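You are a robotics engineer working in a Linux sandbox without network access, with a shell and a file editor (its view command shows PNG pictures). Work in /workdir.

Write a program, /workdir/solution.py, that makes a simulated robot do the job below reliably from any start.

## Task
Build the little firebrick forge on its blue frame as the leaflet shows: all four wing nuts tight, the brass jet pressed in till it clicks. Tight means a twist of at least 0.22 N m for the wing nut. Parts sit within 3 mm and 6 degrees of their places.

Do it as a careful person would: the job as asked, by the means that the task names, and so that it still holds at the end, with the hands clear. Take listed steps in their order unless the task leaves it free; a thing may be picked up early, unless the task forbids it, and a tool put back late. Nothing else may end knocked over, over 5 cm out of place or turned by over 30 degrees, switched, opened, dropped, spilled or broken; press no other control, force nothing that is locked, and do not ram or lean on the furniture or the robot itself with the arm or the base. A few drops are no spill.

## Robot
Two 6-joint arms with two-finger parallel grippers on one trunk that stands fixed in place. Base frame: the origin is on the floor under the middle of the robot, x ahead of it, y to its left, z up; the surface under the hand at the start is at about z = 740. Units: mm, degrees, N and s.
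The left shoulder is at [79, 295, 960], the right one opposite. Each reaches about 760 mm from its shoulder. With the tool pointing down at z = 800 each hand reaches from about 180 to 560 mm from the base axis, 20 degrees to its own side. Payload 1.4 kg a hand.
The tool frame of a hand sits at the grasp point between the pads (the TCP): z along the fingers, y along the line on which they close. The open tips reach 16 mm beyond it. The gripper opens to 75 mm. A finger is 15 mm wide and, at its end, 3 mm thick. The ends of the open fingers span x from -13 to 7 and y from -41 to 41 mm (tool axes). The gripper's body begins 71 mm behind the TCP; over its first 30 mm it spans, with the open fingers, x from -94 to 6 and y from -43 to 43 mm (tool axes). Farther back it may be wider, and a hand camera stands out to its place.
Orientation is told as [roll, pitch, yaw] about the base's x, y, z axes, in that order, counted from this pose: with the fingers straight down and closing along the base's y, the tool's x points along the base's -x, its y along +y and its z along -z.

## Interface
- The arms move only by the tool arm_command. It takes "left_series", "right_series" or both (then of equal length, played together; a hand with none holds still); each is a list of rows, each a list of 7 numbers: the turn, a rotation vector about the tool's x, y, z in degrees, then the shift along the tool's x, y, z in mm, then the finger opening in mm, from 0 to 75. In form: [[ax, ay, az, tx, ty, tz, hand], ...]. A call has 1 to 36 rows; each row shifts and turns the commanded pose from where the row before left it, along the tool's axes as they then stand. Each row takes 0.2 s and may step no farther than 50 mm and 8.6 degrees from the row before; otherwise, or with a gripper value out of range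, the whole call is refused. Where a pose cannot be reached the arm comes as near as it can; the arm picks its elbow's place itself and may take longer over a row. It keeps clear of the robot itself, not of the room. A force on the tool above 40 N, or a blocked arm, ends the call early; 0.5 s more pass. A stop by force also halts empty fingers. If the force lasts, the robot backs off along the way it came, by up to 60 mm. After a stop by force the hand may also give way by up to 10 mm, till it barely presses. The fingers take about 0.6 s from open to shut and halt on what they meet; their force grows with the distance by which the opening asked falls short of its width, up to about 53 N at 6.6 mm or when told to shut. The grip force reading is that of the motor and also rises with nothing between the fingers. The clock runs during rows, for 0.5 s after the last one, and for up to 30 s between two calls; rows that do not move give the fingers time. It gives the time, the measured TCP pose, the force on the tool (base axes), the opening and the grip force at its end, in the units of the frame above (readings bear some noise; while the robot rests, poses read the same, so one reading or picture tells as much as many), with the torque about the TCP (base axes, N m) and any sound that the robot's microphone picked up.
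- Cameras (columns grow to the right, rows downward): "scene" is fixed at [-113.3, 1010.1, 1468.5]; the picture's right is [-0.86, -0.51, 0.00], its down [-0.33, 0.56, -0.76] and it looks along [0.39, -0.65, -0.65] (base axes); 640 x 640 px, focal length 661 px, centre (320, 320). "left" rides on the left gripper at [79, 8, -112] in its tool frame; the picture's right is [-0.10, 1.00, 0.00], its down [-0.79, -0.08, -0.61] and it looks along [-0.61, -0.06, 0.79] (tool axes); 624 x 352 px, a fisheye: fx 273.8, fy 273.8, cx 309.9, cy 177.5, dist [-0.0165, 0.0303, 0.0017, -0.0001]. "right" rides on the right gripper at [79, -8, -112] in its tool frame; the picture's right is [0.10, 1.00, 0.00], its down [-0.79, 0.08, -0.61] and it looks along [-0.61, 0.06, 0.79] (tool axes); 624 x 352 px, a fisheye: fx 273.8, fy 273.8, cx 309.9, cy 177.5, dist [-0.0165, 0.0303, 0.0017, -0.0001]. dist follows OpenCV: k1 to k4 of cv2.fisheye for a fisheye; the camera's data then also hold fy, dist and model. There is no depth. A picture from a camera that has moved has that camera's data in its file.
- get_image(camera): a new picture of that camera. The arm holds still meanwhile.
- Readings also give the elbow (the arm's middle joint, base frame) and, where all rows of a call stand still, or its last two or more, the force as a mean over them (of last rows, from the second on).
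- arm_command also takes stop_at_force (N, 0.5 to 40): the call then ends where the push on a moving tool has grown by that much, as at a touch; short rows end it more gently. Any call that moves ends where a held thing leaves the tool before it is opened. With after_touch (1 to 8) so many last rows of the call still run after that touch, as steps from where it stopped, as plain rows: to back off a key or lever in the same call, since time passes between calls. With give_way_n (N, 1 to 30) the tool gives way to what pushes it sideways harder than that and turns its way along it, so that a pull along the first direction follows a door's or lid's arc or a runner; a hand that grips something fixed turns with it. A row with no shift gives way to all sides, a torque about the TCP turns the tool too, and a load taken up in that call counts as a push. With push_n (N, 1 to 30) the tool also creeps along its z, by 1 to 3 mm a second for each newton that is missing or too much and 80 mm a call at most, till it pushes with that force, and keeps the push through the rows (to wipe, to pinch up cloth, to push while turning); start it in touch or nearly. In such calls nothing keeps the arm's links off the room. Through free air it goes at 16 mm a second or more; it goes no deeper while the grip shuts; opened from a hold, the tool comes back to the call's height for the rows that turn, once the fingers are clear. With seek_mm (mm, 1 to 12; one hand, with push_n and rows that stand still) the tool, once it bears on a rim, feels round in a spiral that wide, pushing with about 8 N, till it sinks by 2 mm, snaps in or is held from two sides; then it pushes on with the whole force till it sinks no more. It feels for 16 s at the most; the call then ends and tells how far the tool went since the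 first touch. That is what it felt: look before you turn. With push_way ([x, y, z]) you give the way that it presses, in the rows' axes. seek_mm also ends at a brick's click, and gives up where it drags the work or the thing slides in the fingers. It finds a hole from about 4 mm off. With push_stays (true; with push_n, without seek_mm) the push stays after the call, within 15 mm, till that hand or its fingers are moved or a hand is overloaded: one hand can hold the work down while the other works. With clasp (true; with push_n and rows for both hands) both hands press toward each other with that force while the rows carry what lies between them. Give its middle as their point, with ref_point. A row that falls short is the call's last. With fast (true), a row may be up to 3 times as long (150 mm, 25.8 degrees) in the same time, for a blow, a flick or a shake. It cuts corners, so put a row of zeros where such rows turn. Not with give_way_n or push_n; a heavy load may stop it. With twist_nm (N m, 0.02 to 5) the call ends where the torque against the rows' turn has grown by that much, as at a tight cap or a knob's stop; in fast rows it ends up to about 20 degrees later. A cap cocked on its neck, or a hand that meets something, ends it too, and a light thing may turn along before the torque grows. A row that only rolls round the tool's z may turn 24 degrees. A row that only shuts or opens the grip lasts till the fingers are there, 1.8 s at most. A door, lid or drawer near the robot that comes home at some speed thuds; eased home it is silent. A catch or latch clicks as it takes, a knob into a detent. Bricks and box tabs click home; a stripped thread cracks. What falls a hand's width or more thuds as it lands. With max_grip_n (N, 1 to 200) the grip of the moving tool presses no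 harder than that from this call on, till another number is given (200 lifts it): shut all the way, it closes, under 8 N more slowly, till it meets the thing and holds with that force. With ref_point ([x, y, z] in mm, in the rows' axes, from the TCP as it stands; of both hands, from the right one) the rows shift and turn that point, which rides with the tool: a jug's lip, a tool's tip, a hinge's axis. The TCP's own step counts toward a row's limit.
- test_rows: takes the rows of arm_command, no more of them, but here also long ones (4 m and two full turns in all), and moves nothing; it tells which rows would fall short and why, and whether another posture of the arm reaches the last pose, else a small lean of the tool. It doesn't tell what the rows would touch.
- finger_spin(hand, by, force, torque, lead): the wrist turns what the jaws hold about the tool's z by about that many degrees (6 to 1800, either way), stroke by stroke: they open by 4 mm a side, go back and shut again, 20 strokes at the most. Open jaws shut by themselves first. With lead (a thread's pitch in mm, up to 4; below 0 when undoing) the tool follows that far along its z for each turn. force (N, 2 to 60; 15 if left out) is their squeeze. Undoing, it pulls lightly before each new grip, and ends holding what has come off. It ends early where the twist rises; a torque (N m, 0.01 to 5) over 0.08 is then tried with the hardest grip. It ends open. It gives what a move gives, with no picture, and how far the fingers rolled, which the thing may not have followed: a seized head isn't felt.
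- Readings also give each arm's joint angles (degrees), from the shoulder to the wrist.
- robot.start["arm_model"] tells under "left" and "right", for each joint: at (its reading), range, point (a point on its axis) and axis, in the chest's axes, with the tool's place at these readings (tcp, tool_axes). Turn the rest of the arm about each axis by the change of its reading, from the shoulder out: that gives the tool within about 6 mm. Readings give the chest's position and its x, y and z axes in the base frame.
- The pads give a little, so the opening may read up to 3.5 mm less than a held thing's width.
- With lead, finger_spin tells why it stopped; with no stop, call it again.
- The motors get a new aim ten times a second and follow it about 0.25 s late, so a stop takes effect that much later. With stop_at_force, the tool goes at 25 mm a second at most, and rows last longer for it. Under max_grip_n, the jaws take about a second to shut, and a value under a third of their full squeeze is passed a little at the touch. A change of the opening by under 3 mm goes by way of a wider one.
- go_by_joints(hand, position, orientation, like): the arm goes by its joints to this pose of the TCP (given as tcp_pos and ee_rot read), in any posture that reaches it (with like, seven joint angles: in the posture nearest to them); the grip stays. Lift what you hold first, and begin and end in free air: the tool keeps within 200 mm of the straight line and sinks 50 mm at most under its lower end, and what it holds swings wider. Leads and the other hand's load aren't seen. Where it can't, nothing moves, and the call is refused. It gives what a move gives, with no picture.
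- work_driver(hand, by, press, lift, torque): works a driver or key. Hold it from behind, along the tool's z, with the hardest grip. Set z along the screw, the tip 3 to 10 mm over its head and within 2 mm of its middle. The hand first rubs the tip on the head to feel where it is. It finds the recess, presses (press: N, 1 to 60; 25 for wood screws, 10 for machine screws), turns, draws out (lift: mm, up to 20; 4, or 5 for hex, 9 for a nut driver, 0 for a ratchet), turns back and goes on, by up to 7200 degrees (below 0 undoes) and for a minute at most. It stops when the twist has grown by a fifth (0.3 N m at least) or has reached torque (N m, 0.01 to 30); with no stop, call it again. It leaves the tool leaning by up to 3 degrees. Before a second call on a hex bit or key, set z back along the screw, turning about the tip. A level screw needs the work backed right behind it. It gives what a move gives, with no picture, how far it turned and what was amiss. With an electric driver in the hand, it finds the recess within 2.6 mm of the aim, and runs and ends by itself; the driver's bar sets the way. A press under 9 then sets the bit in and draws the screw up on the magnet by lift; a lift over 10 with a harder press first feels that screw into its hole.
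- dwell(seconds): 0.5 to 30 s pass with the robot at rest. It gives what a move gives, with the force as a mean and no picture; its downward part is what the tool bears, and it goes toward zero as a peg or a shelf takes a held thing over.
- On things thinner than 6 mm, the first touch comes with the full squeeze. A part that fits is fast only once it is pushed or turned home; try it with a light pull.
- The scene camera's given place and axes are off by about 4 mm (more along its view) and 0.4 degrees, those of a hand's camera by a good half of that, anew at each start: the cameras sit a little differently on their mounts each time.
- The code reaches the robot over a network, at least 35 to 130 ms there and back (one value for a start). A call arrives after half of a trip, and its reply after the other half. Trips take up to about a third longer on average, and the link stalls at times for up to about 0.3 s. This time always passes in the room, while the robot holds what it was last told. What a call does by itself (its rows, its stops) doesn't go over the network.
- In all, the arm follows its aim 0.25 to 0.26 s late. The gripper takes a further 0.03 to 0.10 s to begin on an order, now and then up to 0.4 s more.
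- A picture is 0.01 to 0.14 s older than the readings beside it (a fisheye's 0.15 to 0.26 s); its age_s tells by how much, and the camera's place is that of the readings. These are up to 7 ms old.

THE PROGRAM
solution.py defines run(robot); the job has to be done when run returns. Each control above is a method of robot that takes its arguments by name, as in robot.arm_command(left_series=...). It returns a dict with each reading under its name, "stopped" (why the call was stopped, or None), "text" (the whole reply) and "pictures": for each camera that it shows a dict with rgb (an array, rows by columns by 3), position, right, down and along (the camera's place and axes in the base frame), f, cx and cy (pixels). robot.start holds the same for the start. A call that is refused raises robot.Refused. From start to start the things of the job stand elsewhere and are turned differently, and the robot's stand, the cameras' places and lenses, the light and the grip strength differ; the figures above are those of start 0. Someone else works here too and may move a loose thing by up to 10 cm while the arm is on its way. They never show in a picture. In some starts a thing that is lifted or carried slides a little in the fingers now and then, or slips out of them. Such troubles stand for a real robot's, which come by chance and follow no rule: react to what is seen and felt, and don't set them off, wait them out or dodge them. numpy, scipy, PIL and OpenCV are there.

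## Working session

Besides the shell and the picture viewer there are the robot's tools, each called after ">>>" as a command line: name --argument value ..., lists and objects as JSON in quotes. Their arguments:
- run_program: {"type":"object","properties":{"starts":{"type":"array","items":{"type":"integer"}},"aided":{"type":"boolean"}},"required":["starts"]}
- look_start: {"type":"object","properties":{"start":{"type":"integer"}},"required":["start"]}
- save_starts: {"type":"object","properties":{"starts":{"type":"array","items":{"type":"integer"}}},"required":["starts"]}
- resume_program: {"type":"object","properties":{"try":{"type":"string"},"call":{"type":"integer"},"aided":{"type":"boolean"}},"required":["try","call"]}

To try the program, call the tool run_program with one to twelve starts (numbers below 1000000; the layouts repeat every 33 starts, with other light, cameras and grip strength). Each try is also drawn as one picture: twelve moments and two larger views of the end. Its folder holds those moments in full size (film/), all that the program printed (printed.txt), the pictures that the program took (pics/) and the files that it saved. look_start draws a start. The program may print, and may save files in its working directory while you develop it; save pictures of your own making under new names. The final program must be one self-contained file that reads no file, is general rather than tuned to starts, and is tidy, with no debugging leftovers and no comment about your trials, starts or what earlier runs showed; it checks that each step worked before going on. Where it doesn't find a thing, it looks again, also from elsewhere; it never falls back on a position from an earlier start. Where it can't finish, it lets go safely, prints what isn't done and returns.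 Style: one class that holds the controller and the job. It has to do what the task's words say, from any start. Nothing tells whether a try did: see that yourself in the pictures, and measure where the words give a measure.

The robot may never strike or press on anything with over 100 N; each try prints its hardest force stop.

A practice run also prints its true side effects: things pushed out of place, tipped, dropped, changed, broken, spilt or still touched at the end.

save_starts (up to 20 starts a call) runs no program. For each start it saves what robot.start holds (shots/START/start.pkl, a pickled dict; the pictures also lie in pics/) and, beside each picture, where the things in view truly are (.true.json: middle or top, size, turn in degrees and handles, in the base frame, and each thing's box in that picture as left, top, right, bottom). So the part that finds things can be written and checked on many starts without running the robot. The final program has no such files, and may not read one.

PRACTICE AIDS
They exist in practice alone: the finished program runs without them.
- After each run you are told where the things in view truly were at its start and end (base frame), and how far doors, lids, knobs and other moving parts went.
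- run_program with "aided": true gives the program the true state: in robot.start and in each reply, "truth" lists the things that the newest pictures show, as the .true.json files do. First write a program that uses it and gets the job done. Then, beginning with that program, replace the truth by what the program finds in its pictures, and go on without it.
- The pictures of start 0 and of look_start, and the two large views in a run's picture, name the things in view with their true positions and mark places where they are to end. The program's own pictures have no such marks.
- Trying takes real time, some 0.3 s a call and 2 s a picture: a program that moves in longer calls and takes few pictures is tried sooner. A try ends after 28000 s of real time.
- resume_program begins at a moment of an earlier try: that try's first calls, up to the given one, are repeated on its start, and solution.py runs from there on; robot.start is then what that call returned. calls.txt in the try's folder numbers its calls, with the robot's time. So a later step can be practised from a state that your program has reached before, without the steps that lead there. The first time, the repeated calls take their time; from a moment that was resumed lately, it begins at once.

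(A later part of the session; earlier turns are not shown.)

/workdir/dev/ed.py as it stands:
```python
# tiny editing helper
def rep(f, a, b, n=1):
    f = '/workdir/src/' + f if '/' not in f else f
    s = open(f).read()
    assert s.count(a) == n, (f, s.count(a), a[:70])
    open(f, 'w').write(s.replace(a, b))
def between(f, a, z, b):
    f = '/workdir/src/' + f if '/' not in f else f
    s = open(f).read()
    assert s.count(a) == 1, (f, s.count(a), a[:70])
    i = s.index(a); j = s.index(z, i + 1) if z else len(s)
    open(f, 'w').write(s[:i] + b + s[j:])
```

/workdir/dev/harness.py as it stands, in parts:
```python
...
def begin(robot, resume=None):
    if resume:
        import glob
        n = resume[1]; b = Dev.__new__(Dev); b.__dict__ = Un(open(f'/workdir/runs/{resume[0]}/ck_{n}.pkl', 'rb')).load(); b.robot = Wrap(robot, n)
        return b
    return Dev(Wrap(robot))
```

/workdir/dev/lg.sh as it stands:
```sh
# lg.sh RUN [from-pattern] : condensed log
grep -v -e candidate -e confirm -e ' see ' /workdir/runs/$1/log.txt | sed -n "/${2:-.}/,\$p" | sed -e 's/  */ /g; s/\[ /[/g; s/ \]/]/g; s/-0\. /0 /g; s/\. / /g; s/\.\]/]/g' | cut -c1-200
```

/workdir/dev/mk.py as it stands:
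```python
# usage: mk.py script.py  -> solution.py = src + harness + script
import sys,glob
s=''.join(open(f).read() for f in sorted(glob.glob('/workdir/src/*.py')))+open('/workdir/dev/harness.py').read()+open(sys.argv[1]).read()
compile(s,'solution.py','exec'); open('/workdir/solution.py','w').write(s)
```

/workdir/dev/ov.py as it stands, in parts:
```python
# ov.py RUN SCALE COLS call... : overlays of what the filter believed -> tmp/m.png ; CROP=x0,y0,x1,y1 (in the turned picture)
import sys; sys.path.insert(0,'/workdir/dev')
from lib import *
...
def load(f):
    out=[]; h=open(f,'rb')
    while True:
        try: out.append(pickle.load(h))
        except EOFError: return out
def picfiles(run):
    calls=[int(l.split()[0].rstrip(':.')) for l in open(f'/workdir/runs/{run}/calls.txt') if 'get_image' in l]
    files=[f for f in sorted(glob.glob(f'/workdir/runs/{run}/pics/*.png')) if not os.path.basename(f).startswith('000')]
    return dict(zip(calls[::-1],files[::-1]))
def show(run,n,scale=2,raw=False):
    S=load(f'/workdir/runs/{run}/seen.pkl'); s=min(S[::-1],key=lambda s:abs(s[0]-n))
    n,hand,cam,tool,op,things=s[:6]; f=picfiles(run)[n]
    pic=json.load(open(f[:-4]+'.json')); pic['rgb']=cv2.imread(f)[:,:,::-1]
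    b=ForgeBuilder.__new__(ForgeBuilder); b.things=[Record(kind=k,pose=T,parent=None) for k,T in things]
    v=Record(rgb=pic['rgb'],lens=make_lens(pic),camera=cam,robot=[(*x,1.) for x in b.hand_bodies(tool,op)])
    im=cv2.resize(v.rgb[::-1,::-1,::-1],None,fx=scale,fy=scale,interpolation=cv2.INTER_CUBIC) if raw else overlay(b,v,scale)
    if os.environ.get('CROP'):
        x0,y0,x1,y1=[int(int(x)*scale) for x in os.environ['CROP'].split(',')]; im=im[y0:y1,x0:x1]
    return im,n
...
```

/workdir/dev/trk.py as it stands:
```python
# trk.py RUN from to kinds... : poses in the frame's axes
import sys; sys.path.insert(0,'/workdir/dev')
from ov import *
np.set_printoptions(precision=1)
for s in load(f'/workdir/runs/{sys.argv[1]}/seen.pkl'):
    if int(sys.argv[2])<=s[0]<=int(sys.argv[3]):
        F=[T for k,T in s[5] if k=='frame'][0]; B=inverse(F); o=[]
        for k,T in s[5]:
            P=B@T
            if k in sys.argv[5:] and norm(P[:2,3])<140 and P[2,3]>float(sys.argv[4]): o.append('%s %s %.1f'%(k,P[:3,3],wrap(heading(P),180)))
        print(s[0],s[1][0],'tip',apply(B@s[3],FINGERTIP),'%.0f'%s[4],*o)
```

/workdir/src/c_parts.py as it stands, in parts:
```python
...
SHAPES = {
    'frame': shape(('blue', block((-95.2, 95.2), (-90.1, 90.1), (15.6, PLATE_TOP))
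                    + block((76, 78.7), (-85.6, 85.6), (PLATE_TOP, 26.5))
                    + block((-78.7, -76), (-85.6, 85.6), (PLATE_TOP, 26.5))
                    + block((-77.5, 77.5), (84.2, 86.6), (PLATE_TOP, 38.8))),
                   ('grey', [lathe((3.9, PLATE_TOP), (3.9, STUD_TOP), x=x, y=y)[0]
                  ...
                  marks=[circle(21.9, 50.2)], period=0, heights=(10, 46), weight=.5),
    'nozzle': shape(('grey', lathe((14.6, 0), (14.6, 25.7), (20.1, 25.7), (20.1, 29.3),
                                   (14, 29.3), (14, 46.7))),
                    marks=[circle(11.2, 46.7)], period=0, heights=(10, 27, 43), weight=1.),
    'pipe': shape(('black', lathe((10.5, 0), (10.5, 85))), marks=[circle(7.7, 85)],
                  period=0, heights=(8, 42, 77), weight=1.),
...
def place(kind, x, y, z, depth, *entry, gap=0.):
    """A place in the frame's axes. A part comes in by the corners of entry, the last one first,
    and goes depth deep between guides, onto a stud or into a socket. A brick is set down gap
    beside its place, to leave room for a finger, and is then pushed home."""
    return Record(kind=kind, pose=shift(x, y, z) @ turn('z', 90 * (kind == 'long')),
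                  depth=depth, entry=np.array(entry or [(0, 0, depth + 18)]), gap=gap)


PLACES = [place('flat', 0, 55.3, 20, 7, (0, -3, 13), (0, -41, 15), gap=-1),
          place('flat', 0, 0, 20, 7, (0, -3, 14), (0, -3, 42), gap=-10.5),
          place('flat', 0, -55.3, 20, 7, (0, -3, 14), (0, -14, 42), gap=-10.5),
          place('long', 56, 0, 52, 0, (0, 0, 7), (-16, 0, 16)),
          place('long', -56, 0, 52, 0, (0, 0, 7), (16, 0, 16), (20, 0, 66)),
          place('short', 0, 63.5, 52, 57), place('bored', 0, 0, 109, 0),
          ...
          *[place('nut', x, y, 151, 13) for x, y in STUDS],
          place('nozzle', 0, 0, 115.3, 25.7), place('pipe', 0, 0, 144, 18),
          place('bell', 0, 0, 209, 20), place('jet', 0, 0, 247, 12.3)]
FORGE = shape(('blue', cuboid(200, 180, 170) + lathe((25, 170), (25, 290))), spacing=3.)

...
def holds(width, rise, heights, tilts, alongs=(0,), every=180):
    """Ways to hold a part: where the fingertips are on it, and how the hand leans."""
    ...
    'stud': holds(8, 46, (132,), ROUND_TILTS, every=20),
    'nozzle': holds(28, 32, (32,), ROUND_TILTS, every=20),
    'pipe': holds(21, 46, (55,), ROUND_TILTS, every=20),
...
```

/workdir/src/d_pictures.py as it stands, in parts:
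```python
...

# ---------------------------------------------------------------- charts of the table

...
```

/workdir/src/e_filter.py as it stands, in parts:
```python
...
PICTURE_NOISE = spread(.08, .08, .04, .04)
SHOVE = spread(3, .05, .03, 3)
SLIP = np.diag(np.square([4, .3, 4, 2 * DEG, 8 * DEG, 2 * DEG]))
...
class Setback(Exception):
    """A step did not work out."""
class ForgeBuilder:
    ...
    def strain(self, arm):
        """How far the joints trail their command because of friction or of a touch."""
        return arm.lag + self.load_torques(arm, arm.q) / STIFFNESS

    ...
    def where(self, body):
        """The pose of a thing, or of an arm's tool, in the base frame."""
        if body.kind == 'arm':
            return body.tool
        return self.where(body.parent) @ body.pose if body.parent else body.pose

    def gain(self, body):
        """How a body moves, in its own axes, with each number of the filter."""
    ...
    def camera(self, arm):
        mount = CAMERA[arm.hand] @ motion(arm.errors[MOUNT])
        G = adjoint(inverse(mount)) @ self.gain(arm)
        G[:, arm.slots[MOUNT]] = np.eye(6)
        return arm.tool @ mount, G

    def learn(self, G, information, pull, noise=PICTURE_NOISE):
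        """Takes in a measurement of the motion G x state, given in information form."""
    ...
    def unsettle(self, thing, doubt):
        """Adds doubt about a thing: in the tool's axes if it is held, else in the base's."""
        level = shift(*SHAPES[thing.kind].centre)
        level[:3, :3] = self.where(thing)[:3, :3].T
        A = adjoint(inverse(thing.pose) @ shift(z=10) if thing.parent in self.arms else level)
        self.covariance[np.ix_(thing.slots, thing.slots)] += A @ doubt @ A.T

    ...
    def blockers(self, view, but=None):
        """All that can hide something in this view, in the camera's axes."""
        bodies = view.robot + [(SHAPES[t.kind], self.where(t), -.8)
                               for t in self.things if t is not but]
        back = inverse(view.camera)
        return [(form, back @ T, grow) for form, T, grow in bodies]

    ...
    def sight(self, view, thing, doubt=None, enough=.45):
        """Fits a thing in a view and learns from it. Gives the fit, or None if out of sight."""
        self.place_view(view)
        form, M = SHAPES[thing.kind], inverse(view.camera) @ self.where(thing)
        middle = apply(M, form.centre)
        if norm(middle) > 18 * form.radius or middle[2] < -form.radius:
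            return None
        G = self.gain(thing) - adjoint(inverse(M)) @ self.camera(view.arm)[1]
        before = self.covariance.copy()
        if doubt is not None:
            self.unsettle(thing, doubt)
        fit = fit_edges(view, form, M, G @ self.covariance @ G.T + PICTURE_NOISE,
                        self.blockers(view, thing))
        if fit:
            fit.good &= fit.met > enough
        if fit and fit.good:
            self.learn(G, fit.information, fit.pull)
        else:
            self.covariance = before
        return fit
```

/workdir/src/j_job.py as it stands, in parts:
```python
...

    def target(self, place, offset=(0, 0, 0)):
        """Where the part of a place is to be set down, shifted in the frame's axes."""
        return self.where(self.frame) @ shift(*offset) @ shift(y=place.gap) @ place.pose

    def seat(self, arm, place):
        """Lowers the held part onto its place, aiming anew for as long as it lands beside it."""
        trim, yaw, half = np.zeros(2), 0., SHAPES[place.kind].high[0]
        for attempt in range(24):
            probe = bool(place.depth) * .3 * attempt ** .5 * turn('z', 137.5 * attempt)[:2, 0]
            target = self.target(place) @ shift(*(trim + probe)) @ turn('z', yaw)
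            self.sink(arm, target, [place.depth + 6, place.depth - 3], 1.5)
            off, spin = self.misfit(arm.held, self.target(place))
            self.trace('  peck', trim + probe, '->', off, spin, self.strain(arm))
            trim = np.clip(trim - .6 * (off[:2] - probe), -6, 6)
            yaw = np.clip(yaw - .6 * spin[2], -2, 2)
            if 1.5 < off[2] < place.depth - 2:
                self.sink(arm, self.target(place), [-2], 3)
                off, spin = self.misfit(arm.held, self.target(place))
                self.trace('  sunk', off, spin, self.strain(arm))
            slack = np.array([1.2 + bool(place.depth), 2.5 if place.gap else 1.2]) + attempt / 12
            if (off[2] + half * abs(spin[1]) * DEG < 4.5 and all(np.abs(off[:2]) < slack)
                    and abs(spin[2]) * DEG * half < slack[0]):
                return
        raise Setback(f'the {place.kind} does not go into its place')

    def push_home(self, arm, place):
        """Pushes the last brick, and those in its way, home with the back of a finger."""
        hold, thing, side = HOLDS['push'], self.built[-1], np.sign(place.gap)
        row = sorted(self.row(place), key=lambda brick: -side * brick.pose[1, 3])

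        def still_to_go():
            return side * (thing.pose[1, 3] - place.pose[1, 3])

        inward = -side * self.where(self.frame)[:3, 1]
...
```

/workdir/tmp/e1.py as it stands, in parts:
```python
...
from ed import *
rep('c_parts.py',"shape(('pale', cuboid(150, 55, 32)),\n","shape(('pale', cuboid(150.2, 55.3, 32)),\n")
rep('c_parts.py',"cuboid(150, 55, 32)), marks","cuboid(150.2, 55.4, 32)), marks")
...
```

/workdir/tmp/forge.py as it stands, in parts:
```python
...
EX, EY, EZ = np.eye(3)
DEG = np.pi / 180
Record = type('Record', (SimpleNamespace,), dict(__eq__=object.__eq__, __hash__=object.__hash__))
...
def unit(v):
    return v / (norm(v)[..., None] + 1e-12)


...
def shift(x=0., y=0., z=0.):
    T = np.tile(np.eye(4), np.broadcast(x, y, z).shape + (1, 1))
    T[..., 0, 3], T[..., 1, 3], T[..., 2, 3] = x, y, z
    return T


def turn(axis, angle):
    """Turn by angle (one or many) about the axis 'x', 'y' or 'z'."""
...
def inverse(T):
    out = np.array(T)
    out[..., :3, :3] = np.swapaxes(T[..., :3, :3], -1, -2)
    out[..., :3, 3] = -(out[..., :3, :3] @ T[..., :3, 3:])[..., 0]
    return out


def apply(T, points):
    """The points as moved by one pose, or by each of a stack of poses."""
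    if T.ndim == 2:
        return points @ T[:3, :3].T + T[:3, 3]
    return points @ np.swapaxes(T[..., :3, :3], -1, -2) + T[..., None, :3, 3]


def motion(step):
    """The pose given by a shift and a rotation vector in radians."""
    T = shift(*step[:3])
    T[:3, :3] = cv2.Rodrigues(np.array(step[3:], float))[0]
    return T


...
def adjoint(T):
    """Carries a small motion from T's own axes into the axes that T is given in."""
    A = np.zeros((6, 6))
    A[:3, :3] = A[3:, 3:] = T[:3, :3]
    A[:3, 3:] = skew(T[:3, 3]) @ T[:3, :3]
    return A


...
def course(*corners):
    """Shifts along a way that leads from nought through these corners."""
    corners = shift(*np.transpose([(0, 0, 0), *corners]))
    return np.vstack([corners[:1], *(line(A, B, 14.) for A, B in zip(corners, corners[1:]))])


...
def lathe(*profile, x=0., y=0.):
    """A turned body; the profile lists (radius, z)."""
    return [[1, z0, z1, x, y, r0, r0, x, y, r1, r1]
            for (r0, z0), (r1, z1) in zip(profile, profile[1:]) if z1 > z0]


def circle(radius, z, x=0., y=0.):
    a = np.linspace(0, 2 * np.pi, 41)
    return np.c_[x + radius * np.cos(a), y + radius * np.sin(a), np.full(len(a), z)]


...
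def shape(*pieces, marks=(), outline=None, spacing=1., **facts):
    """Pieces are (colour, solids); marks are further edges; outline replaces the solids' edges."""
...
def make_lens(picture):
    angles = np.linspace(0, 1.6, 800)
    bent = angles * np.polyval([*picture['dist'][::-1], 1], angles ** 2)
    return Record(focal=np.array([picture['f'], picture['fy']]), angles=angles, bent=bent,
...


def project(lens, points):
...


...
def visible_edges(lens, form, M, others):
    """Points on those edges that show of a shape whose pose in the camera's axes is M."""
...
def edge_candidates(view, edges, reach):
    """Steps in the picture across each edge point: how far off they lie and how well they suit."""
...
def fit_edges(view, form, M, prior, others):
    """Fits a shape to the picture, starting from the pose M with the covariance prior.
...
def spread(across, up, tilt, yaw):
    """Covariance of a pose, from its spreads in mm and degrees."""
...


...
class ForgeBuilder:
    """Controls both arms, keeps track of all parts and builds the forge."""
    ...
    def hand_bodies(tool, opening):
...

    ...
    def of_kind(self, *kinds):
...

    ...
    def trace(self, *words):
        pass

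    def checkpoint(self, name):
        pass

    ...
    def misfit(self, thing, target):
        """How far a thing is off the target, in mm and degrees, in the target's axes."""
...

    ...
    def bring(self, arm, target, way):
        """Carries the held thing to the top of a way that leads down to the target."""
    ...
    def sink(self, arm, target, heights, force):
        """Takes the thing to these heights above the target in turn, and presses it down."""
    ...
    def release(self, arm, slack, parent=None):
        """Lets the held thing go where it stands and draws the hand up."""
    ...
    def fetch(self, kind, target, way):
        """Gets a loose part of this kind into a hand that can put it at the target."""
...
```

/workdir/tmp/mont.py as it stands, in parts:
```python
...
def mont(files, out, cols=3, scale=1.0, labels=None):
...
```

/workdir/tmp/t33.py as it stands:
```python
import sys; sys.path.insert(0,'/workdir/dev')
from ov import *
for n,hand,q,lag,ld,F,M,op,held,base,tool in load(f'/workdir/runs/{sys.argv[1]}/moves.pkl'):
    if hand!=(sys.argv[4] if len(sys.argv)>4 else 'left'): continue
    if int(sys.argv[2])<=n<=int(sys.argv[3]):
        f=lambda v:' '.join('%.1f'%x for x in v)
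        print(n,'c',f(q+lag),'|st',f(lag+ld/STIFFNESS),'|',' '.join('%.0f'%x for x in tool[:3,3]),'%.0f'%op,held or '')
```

```bash
cd /workdir; sh dev/lg.sh 032_start9 | tail -12; CROP=260,140,380,280 python dev/ov.py 032_start9 4 3 360 364 366 -368 -370 462; python dev/trk.py 032_start9 366 380 100 bored nozzle
```

```text
[458 664] sunk [-0.2 -0.8 7.5] [0.8 1.1 0] [0 1.4 0.8 -0.7 0.1 0]
[460 667] inhand [0.2 -0.1 -0.1] [0 -0.2 -0.1]
[460 667] peck [0.5 4.6] -> [0.3 -0.9 14.4] [-1 -0.6 -0] [-0.4 -0.3 -0.2 0 0.2 0.3]
[462 669] inhand [-0.1 -0.1 0.2] [-0.4 0.1 0]
[462 669] sunk [0.3 -0.9 7.7] [0.7 0.7 0] [0 1.4 0.8 -0.7 -0.1 -0.1]
Traceback (most recent call last):
 File "solution.py", line 1876, in fit
 self.seat(arm, place)
 ~~~~~~~~~^^^^^^^^^^^^
 File "solution.py", line 1816, in seat
 raise Setback(f'the {place.kind} does not go into its place')
<run_path>.Setback: the nozzle does not go into its place
366 r tip [  3.9   0.8 189.7] 30 bored [ -0.5  -0.1 110.3] -1.8 nozzle [  3.9   1.3 160.9] 19.3
368 r tip [ -0.3  -1.  162.9] 30 bored [ -0.5  -0.1 110.3] -1.8 nozzle [  3.3  -3.9 135.2] 18.8
370 r tip [ -0.3  -0.9 150.1] 30 bored [ -0.5  -0.1 110.3] -1.8 nozzle [  2.7  -3.2 122.5] 18.8
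372 r tip [ -1.1   0.4 158.4] 30 bored [ -0.5  -0.1 110.3] -1.8 nozzle [  2.4  -2.4 130.8] 19.3
374 r tip [ -0.7   0.3 149.8] 30 bored [ -0.5  -0.1 110.3] -1.8 nozzle [  2.2  -2.  122.3] 19.3
376 r tip [ -1.7   2.1 160.1] 30 bored [ -0.5  -0.1 110.3] -1.8 nozzle [  1.6  -0.8 132.5] 19.8
378 r tip [ -1.1   1.4 149.7] 30 bored [ -0.6  -0.1 110.3] -1.8 nozzle [  1.5  -0.6 122.2] 20.0
380 r tip [ -2.2   2.6 156.5] 30 bored [ -0.6  -0.1 110.3] -1.9 nozzle [  1.6  -0.3 129.2] 20.0
```

View /workdir/tmp/m.png

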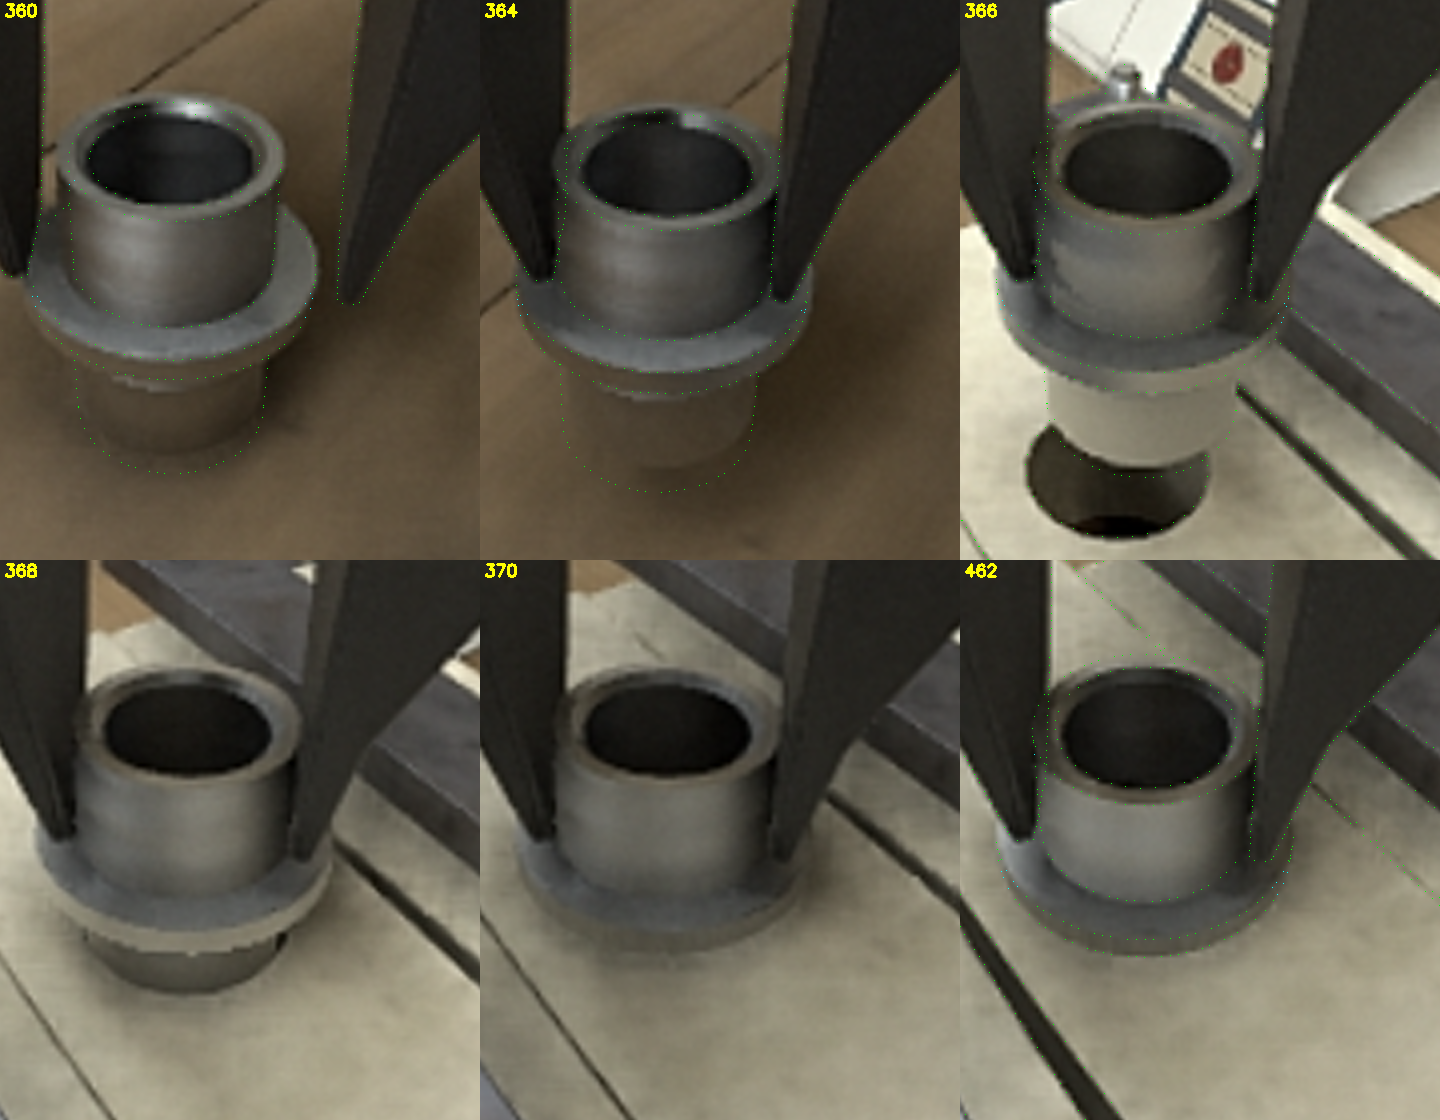

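```bash
cd /workdir
cat > dev/refit.py <<'E'
# refit shape parameters on pictures of runs; poses given, distance along the ray held
import sys; sys.path.insert(0,'/workdir/dev')
from ov import *
import forge
forge.colour_chance=lambda v,c,p:np.full(p.shape[:-1],.5,np.float32)
def views(run,ns,pose):
    S={s[0]:s for s in load(f'/workdir/runs/{run}/seen.pkl')}; files=picfiles(run); V=[]
    for n in ns:
        n,hand,cam,tool,op,things=S[n][:6]; f=files[n]
        pic=json.load(open(f[:-4]+'.json')); pic['rgb']=np.ascontiguousarray(cv2.imread(f)[:,:,::-1])
        V.append(Record(n=n,rgb=pic['rgb'],lens=make_lens(pic),M=inverse(cam)@pose(S,n),others=[(f,inverse(cam)@T,1.) for f,T in ForgeBuilder.hand_bodies(tool,op)]))
    return V
def thing(S,n,kind): return max([T for k,T in S[n][5] if k==kind],key=lambda T:T[2,3])
def refit(V,make,par,size=300,sc=3,free=False,tilt=1.):
    names=list(par); x=np.array([par[k] for k in names],float)
    def score(x,show=False,lat=.7,along=0.01):
        form=make(**dict(zip(names,x))); tot=[];ims=[]
        for v in V:
            ray=unit(inverse(v.M)[:3,3]-form.centre); P=spread(lat,lat,tilt,.1); P[:3,:3]-=np.outer(ray,ray)*(lat**2-along**2)
            A=adjoint(shift(*form.centre)); f=fit_edges(v,form,v.M,A@P@A.T,v.others); M=v.M@motion(f.step)
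            e=visible_edges(v.lens,form,M,v.others); o,w=edge_candidates(v,e,2)
            tot.append((w*np.exp(-.5*(o/.5)**2)).max(1).mean())
            if along>1: print(v.n,'along %.1f'%(f.step[:3]@ray),f.step[3:]/DEG,end='; ')
            elif show:
                v.M=M
                im=cv2.resize(v.rgb[:,:,::-1],None,fx=sc,fy=sc,interpolation=cv2.INTER_CUBIC); im=(255*(im/255)**.7).astype(np.uint8)
                for p in ((e.pixels+.5)*sc-.5).round().astype(int): im[p[1],p[0]]=(0,255,0)
                u=project(v.lens,apply(M,form.centre)); ims.append(cv2.getRectSubPix(im,(size,size),tuple(np.round(u*sc)+.5))[::-1,::-1].copy())
        if ims: mont(ims,'/workdir/tmp/m.png',min(len(ims),1500//size),1,[v.n for v in V])
        return np.mean(tot)
    score(x,True,2.); best=score(x)
    for st in (.6,.3,.15) if not free else ():
      for i in range(len(x)):
        for s in (1,-1):
            for _ in range(4):
                y=x.copy(); y[i]+=s*st; c=score(y)
                if c<=best+.0005: break
                x,best=y,c
      print(' '.join('%s=%.2f'%p for p in zip(names,x)),'%.3f'%best); best=score(x,True)
    score(x,along=5); print()
E
cat > tmp/t41.py <<'E'
import sys; sys.path.insert(0,'/workdir/dev')
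from refit import *
def pose(S,n):
    if n==360: return thing(S,n,'nozzle')
    H=inverse(S[370][3])@thing(S,370,'bored')@shift(z=7.3)
    return S[n][3]@H
V=views('032_start9',[360,364,366,368,370,372],pose)
def make(r,c,z1,z2,rf,r2,h,b): return shape(('grey',lathe((r-c,0),(r,2.5),(r,z1),(rf,z1),(rf,z2),(r2,z2),(r2,h))),outline=[circle(r-c,0),circle(rf,z1),circle(rf,z2),circle(r2,z2),circle(r2,h),circle(b,h-.6)])
refit(V,make,dict(r=14.5,c=1.5,z1=24,z2=28,rf=19.5,r2=14.5,h=46,b=11.3),size=480,sc=4)
E
python tmp/t41.py
```

```text
r=13.90 c=2.10 z1=23.40 z2=27.40 rf=20.70 r2=15.10 h=46.00 b=11.30 0.265
r=14.50 c=2.40 z1=23.10 z2=27.40 rf=21.00 r2=15.10 h=45.70 b=11.60 0.304
r=14.50 c=2.40 z1=23.25 z2=27.40 rf=21.00 r2=15.10 h=45.70 b=11.60 0.308
360 along -0.2 [-0.04 -0.   -0.  ]; 364 along 0.3 [-0.06 -0.09 -0.  ]; 366 along -0.0 [ 0.01  0.04 -0.  ]; 368 along 0.3 [-0.02 -0.04 -0.  ]; 370 along 0.3 [-0.03 -0.12 -0.  ]; 372 along 0.1 [-0.05 -0.09 -0.  ]; 
```

View /workdir/tmp/m.png

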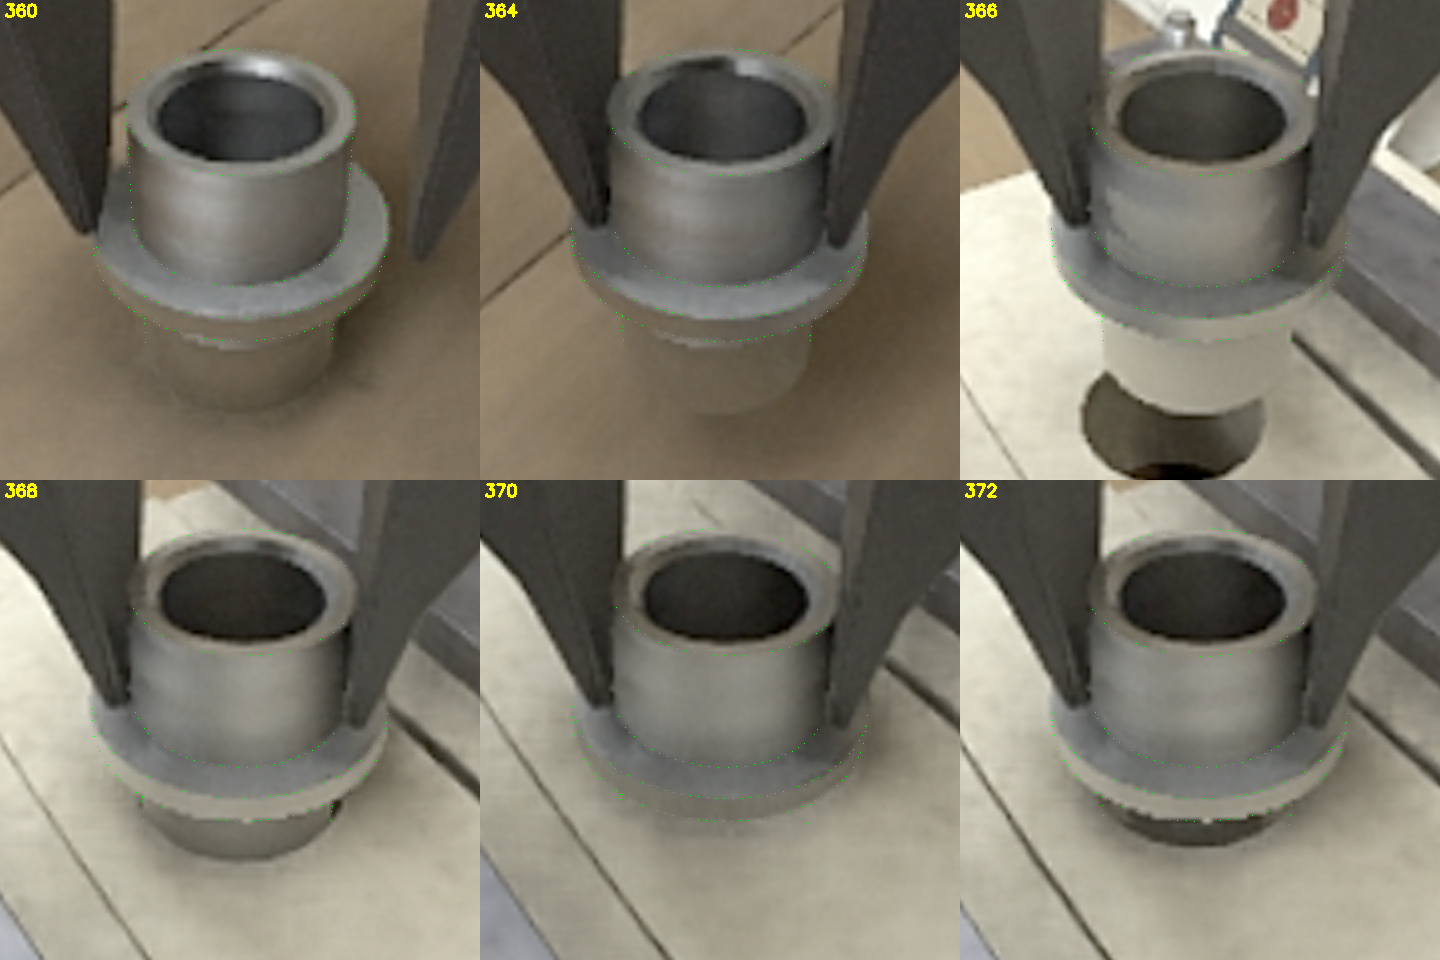

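```bash
cd /workdir; python - <<'E'
import sys; sys.path.insert(0,'dev')
from ed import *
between('c_parts.py',"    'nozzle': shape(","    'pipe': shape","""    'nozzle': shape(('grey', lathe((12.2, 0), (14.5, 2.5), (14.5, 23.6), (21, 23.6), (21, 27.7),
                                   (15.1, 27.7), (15.1, 46))),
                    outline=[circle(12.2, 0), circle(21, 23.6), circle(21, 27.7),
                             circle(15.1, 27.7), circle(15.1, 46), circle(11.6, 46)],
                    period=0, heights=(10, 26, 43), weight=1.),
""")
rep('c_parts.py',"place('nozzle', 0, 0, 115.3, 25.7), place('pipe', 0, 0, 144, 18),","place('nozzle', 0, 0, 117.3, 23.7), place('pipe', 0, 0, 145, 18),")
rep('c_parts.py',"FORGE = shape(","RESTS_ON = {'nozzle': 'bored', 'pipe': 'nozzle', 'bell': 'pipe', 'jet': 'bell'}\nFORGE = shape(")
rep('c_parts.py',"'nozzle': holds(28, 32, (32,)","'nozzle': holds(30, 32, (30.5,)")
between('e_filter.py',"        G = self.gain(thing) - adjoint(inverse(M)) @ self.camera(view.arm)[1]\n        before",None,'''        G = self.gain(thing) - adjoint(inverse(M)) @ self.camera(view.arm)[1]
        ray = np.r_[inverse(M)[:3, 3] - form.centre, 0, 0, 0] * SIZE_DOUBT / form.radius
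        before, noise = self.covariance.copy(), PICTURE_NOISE + np.outer(ray, ray)
        if doubt is not None:
            self.unsettle(thing, doubt)
        fit = fit_edges(view, form, M, G @ self.covariance @ G.T + noise, self.blockers(view, thing))
        if fit:
            fit.good &= fit.met > enough
        if not (fit and fit.good):
            self.covariance = before
            return fit
        if thing.parent in self.arms:
            self.covariance = max((before + part * (self.covariance - before) for part in (.02, .15, 1)),
                                  key=lambda P: evidence(fit, G @ P @ G.T + noise))
        self.learn(G, fit.information, fit.pull, noise)
        return fit
''')
rep('e_filter.py',"SHOVE = spread","SIZE_DOUBT = .4\nSHOVE = spread")
rep('d_pictures.py',"# ---------------------------------------------------------------- charts",'''def evidence(fit, prior):
    """How well a fit agrees with a covariance."""
    widening = np.eye(6) + fit.information @ prior
    return fit.pull @ prior @ np.linalg.solve(widening, fit.pull) - np.linalg.slogdet(widening)[1]


# ---------------------------------------------------------------- charts''')
between('j_job.py',"    def target(","    def push_home",'''    def target(self, place, offset=(0, 0, 0)):
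        """Where the part of a place is to be set down, shifted in the frame's axes."""
        pose = self.where(self.frame) @ shift(*offset) @ shift(y=place.gap) @ place.pose
        for below in self.of_kind(RESTS_ON.get(place.kind)):
            pose[:2, 3] = apply(self.where(below), SHAPES[below.kind].high * EZ)[:2]
        return pose

    def seat(self, arm, place):
        """Lowers the held part onto its place, aiming anew for as long as it lands beside it."""
        trim, yaw, half = np.zeros(2), 0., SHAPES[place.kind].high[0]
        for attempt in range(24):
            probe = bool(place.depth) * .3 * attempt ** .5 * turn('z', 137.5 * attempt)[:2, 0]
            target = self.target(place) @ shift(*(trim + probe)) @ turn('z', yaw)
            self.sink(arm, target, [place.depth + 6, place.depth - 3], 1.5)
            off, spin = self.misfit(arm.held, self.target(place))
            self.trace('  peck', trim + probe, '->', off, spin, self.strain(arm))
            trim = np.clip(trim - .6 * (off[:2] - probe), -6, 6)
            yaw = np.clip(yaw - .6 * spin[2], -2, 2)
            if 1.5 < off[2] < place.depth - 2:
                self.sink(arm, self.target(place), [-2], 3)
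                off, spin = self.misfit(arm.held, self.target(place))
                self.trace('  sunk', off, spin, self.strain(arm))
                if place.kind in RESTS_ON:
                    return
            slack = np.array([1.2 + bool(place.depth), 2.5 if place.gap else 1.2]) + attempt / 12
            if (off[2] + half * abs(spin[1]) * DEG < 4.5 and all(np.abs(off[:2]) < slack)
                    and abs(spin[2]) * DEG * half < slack[0]):
                return
        raise Setback(f'the {place.kind} does not go into its place')

''')
E
cat > dev/x_b.py <<'E'
def ramp(b,arm,p,forces):
    for f in forces:
        off,_=b.misfit(arm.held,b.target(p))
        b.sink(arm,b.target(p),[off[2]-1],f)
        b.trace('  force',f,*b.misfit(arm.held,b.target(p)),b.target(p)[:2,3],arm.tool[:3,3],b.strain(arm),b.reply[arm.hand+'_ft_force'])
def run(robot):
    b=begin(robot,('025_start9',354))
    try:
        for p in PLACES[15:17]:
            way = course(*p.entry)
            arm = b.fetch(p.kind, b.target(p), way); thing=arm.held
            b.bring(arm, b.target(p), way)
            b.checkpoint('held '+p.kind)
            b.seat(arm,p)
            b.checkpoint('in')
            ramp(b,arm,p,(3,6,10,15))
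            b.release(arm,14,b.frame); b.built.append(thing)
            b.trace('DONE',*b.misfit(thing,b.where(b.frame)@p.pose))
            b.checkpoint('done')
    except Exception as e:
        traceback.print_exc(limit=-2,file=b.robot.log); b.robot.log.flush()
E
python dev/mk.py dev/x_b.py
```

```text
(no output)
```

>>> resume_program --try "025_start9" --call 354

```text
start 9: the program ran to its end; ended at 592 s after 64 calls; force stops 0; side effects: none; picture: runs/033_start9/film.png
truly, at the start (base frame, mm): forge frame middle [451.0, 1.0, 822.0], turned -79.0 degrees; flat firebrick middle [291.0, 186.0, 756.0], turned -3.0 degrees; flat firebrick middle [490.0, 171.0, 756.0], turned -2.0 degrees; flat firebrick middle [301.0, 264.0, 756.0], turned 2.0 degrees; flat firebrick middle [504.0, 285.0, 756.0], turned 0.0 degrees; flat firebrick middle [300.0, 412.0, 756.0], turned 169.0 degrees; bored firebrick middle [476.0, 367.0, 756.0], turned 9.0 degrees; long firebrick middle [470.0, -145.0, 768.0], turned -91.0 degrees; clamp bar middle [233.0, -34.0, 745.0], turned -88.0 degrees; long firebrick middle [504.0, -231.0, 768.0], turned -87.0 degrees; clamp bar middle [298.0, 41.0, 745.0], turned -86.0 degrees; short firebrick middle [653.0, -301.0, 768.0], turned -179.0 degrees; burner nozzle middle [264.0, -398.0, 763.0], turned -7.0 degrees; burner pipe middle [324.0, -298.0, 796.0], turned -111.0 degrees; air bell middle [468.0, -413.0, 765.0], turned 94.0 degrees; wing nut middle [308.0, -142.0, 749.0], turned 107.0 degrees
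truly, at the end (base frame, mm): forge frame middle [415.0, 1.0, 822.0], turned -89.0 degrees; flat firebrick middle [359.0, 2.0, 865.0], turned -91.0 degrees; flat firebrick middle [359.0, 2.0, 776.0], turned -90.0 degrees; flat firebrick middle [414.0, 2.0, 776.0], turned -90.0 degrees; flat firebrick middle [470.0, 3.0, 776.0], turned -90.0 degrees; flat firebrick middle [473.0, 0.0, 865.0], turned 90.0 degrees; bored firebrick middle [417.0, 5.0, 865.0], turned -90.0 degrees; long firebrick middle [414.0, -54.0, 820.0], turned -90.0 degrees; clamp bar middle [470.0, 1.0, 886.0], turned -90.0 degrees; long firebrick middle [414.0, 57.0, 820.0], turned -89.0 degrees; clamp bar middle [360.0, 0.0, 886.0], turned -90.0 degrees; burner nozzle middle [417.0, 6.0, 880.0], turned 94.0 degrees; burner pipe middle [417.0, 6.0, 925.0], turned -61.0 degrees; air bell middle [468.0, -413.0, 765.0], turned 94.0 degrees; wing nut middle [489.0, -337.0, 749.0], turned 137.0 degrees; wing nut middle [639.0, -84.0, 749.0], turned 37.0 degrees
```

```bash
cd /workdir; sh dev/lg.sh 033_start9; python dev/trk.py 033_start9 366 420 100 bored nozzle | cut -c1-120
```

```text
[354 0] FETCH nozzle 21.21 [8, 8]
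[354 0] PICK nozzle right [264.2 -393.8 788.1] tilt 20 [0 0 32.4] [-22.1 0.1 154.4 7.9 -15.3 -38.3]
[360 519] settle 3 [1.9 0 1.3] 0.19
[363 522] settle 1 [1.4 -1.2 0.3] -0.20
[364 524] grip 37.80
[366 525] inhand [-3.3 4.9 -4.5] [8 5 -0.1]
[366 525] BRING [417.7 2.8 857.1] 12.42 [40.7 24.2 94 30.5 4.1 9.3]
[368 530] inhand [-2.1 3.8 0.7] [6.4 3.7 0.5]
[368 530] CHECKPOINT held nozzle
[370 534] inhand [-1.3 3.4 1.4] [4.5 1.7 0.1]
[370 534] peck [0 0] -> [-1.1 1.1 27] [-2.1 -2.4 -0] [-0.2 1.5 0.4 1.3 0.4 -0]
[372 536] inhand [-1 2.3 1.7] [2 0.6 -0.3]
[372 536] peck [0.4 -0.5] -> [-1.9 1.9 22.9] [-0.4 -0.7 -0] [-0.2 0.8 0.5 1.7 0.3 -0.1]
[374 539] inhand [-0.5 0.7 -0] [0.7 0.5 -0.2]
[374 539] peck [1.7 -2.1] -> [1.1 1.2 19.8] [0.6 -0.4 -0] [0 1 0.3 1.6 0.5 -0.1]
[376 542] inhand [-0.8 1.6 -0.4] [1.9 0.8 -0.1]
[376 542] sunk [-2.3 4.9 11] [0.2 0 0] [-0.1 2.9 1.5 1 0.6 -0]
[376 542] CHECKPOINT in
[378 544] inhand [-0.8 1.1 -1] [2.2 1.5 0.1]
[378 544] force 3 [-0.4 1.8 9.9] [-0.8 -1.8 0] [416 2.9] [410.8 -3.8 913.2] [-0.1 0.3 0.9 1.6 0.4 -0.1] [2.3, 1.6, 2.4]
[380 546] inhand [-1 1.4 -0.8] [2.5 1.9 -0.4]
[380 546] force 6 [-0.1 0.4 7.8] [-1.3 -2 0] [415.8 3] [409.1 -4.4 911.5] [-0.4 1.1 1.6 2.2 0.6 -0.1] [0.7, 0.0, 3.9]
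[382 548] inhand [-0.4 0.3 0.1] [0.2 0.5 -0]
[382 548] force 10 [-1.2 0.5 6.4] [0.7 0.8 -0] [415.8 3] [407.8 -5.5 909.2] [0 2.5 1.8 4.7 -0.1 -0.2] [-1.7, -1.2, 8.7]
[384 551] inhand [-1.1 0.7 -1] [1.3 1.7 -0]
[384 551] force 15 [-0.1 1.1 4.2] [0.6 -0.7 0] [415.7 4.8] [408 -3.9 907.9] [-0.1 5 2.1 7.5 -0.4 0.1] [-4.8, -4.3, 12.8]
[388 556] DONE [-2.3 2 2.1] [-0.1 -0.6 0]
[388 556] CHECKPOINT done
[388 556] FETCH pipe 25.13 [7, 7]
[388 556] PICK pipe right [320.3 -298.9 826.6] tilt 20 [0 0 56.9] [1.5 -1.9 144.6 15.3 -2.5 -0.6]
[390 559] settle 0 [-0.2 -1.5 -4.8] -0.73
[394 564] settle 2 [0.8 0.3 0.8] 0.34
[395 565] grip 20.50
[397 566] inhand [0.9 0.7 1.1] [0.3 0.2 -0.1]
[397 566] BRING [418.9 7.8 884.9] 12.59 [41.8 33.8 66.6 57.6 1.4 8.9]
[398 571] excess [0.1 1.4 -1.5 0.6 0.3 0.4]
[399 572] then [0.1 1.1 -1.2 0.6 0.2 0.3]
[400 572] inhand [-0.2 0.1 0.1] [0 0.6 -0.1]
[400 572] CHECKPOINT held pipe
[402 575] inhand [-0.4 0 -0.1] [0 0.5 -0.1]
[402 575] peck [0 0] -> [1.7 -1.1 17.9] [-0.2 -0.5 -0] [0.1 0.6 0.8 -0.7 0.2 -0.2]
[404 578] inhand [-0.9 -0.2 -0.2] [-0.2 0.6 -0.1]
[404 578] peck [-1.2 0.9] -> [0.3 -0.1 7.8] [-0.6 -1 0] [0 0 -0.3 0.6 0.1 -0.1]
[406 580] inhand [-0.4 -0.1 0] [-0.1 0.2 -0]
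[406 580] sunk [0.1 -0.4 -2] [0.1 -0.2 -0] [-0.1 0.4 0.7 0.2 0.6 -0.1]
[406 580] CHECKPOINT in
[408 582] inhand [-0.2 0 0.1] [0 0.1 -0]
[408 582] force 3 [0 -0.5 -2] [0.1 -0.2 -0] [418.9 7.5] [414 1.8 953.5] [-0.1 1.1 0.9 -0.1 0.5 -0.1] [-1.3, -1.4, 2.4]
[410 584] inhand [-0.2 0 0] [0 0 -0]
[410 584] force 6 [0.1 -0.4 -2.1] [0.1 -0.1 -0] [418.9 7.4] [414.1 1.7 953.4] [0 2 1.6 0.1 0.6 -0] [2.2, 2.0, 9.1]
[412 585] inhand [-0.2 0 0.1] [0 0.1 -0]
[412 585] force 10 [0 -0.5 -2] [0 -0.1 0] [418.8 7.4] [414 1.8 953.4] [0 3.3 2.3 0.6 0.6 -0.1] [1.0, 0.7, 10.9]
[414 587] inhand [-2 -0.1 0.2] [-0.1 1.7 -0]
[414 587] force 15 [-0.8 0.2 -2.4] [-0.6 -0.9 0] [418.9 7.4] [415.5 3.5 952.8] [0 4.9 3.1 1.9 0.4 -0.2] [0.1, 1.2, 16.3]
[418 592] DONE [-3.1 2.2 -2] [-1 -1.7 0]
[418 592] CHECKPOINT done
366 r tip [ 399.5 -156.5   64.5] 38 bored [ -0.6  -0.1 110.4] -1.8
368 r tip [  6.8  -4.1 194.1] 38 bored [ -0.5  -0.1 110.3] -1.8 nozzle [  9.1  -6.1 158. ] 19.8
370 r tip [ -2.    1.5 179. ] 28 bored [ -0.5  -0.1 110.3] -1.8 nozzle [ -1.6   1.1 144.3] 19.9
372 r tip [ -2.7   2.1 173.2] 28 bored [ -0.5  -0.  110.3] -1.8 nozzle [ -2.4   1.9 140.2] 19.6
374 r tip [  0.1   1.1 170.2] 28 bored [ -0.4  -0.1 110.3] -1.8 nozzle [  0.6   1.2 137.1] 19.3
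376 r tip [ -3.5   5.3 161.8] 28 bored [ -0.4  -0.1 110.3] -1.8 nozzle [ -2.8   4.9 128.3] 18.6
378 r tip [ -2.5   2.6 161.7] 28 bored [ -0.4  -0.1 110.3] -1.8 nozzle [ -0.9   1.8 127.2] 18.4
380 r tip [ -2.3   1.4 160.6] 28 bored [ -0.4  -0.1 110.3] -1.8 nozzle [ -0.6   0.3 125.1] 17.7
382 r tip [ -1.7   0.5 159.1] 28 bored [ -0.4  -0.  110.3] -1.8 nozzle [ -1.7   0.5 123.7] 17.4
384 r tip [ -1.6   1.  158. ] 28 bored [ -0.4  -0.  110.3] -1.8 nozzle [ -0.6   1.  121.5] 17.2
388 r tip [  0.2  -1.7 186. ] 42 bored [ -0.5  -0.1 110.3] -1.8 nozzle [ -2.3   2.  119.4] 17.3
390 r tip [299.6 -92.5 118.4] 35 bored [ -0.5  -0.1 110.3] -1.8 nozzle [ -2.5   2.1 119.3] 17.4
392 r tip [301.6 -96.   69.8] 35 bored [ -0.5  -0.1 110.4] -1.8 nozzle [ -3.6   2.9 118.8] 17.3
397 r tip [301.5 -95.8 115.8] 20 bored [ -0.5  -0.1 110.4] -1.8 nozzle [ -3.6   2.8 118.8] 17.3
400 r tip [ -0.7   1.8 238.1] 20 bored [ -0.5  -0.1 110.4] -1.8 nozzle [ -3.8   3.2 118.8] 17.0
402 r tip [ -1.    1.4 217.9] 20 bored [ -0.5  -0.1 110.4] -1.8 nozzle [ -3.8   3.2 118.7] 16.8
404 r tip [ -3.1   3.  208. ] 20 bored [ -0.5  -0.1 110.4] -1.8 nozzle [ -3.8   3.2 118.7] 16.7
406 r tip [ -2.7   2.  198.1] 20 bored [ -0.5  -0.1 110.4] -1.8 nozzle [ -3.7   3.2 118.8] 16.5
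408 r tip [ -2.7   2.  198. ] 20 bored [ -0.5  -0.1 110.4] -1.8 nozzle [ -3.6   3.2 118.8] 16.4
410 r tip [ -2.6   2.1 198. ] 20 bored [ -0.5  -0.1 110.4] -1.8 nozzle [ -3.6   3.2 118.8] 16.2
412 r tip [ -2.7   2.  198. ] 20 bored [ -0.5  -0.1 110.4] -1.8 nozzle [ -3.6   3.1 118.8] 16.2
414 r tip [ -4.6   3.6 197.4] 21 bored [ -0.5  -0.1 110.4] -1.8 nozzle [ -3.6   3.1 118.8] 16.2
418 r tip [ -4.4   2.9 242.2] 35 bored [ -0.5  -0.1 110.4] -1.8 nozzle [ -3.6   3.1 118.7] 16.3
```

```bash
cd /workdir; CROP=240,100,400,290 python dev/ov.py 033_start9 3 3 362 366 370 400 406 418; python tmp/t33.py 033_start9 358 366 right
```

```text
358 c -22.7 -5.6 151.0 18.1 -15.8 -38.5 |st -0.0 0.5 0.2 -0.4 -0.5 -0.6 | 262 -395 816 44 
359 c -22.6 -5.5 150.9 17.4 -16.0 -38.8 |st 0.1 0.4 0.0 -0.3 -0.6 -0.4 | 264 -395 815 44 
360 c -22.5 -5.5 150.8 17.0 -16.1 -38.0 |st -0.1 0.3 -0.1 -0.2 -0.2 0.3 | 265 -397 815 44 
361 c -22.8 1.0 154.1 7.7 -15.1 -37.8 |st -0.1 0.2 0.4 -0.4 0.2 0.1 | 265 -396 787 44 
363 c -22.8 0.1 154.1 7.2 -15.1 -37.7 |st -0.2 -0.2 0.1 -0.4 0.2 0.0 | 266 -396 788 44 
364 c -22.8 0.1 154.1 7.2 -15.1 -37.7 |st -0.2 -0.1 -0.1 -0.0 -0.0 -0.1 | 267 -395 788 38 
365 c -22.4 -8.1 150.1 18.4 -15.2 -37.7 |st 0.1 -0.1 -0.8 0.0 -0.0 -0.0 | 264 -395 820 38 nozzle
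```

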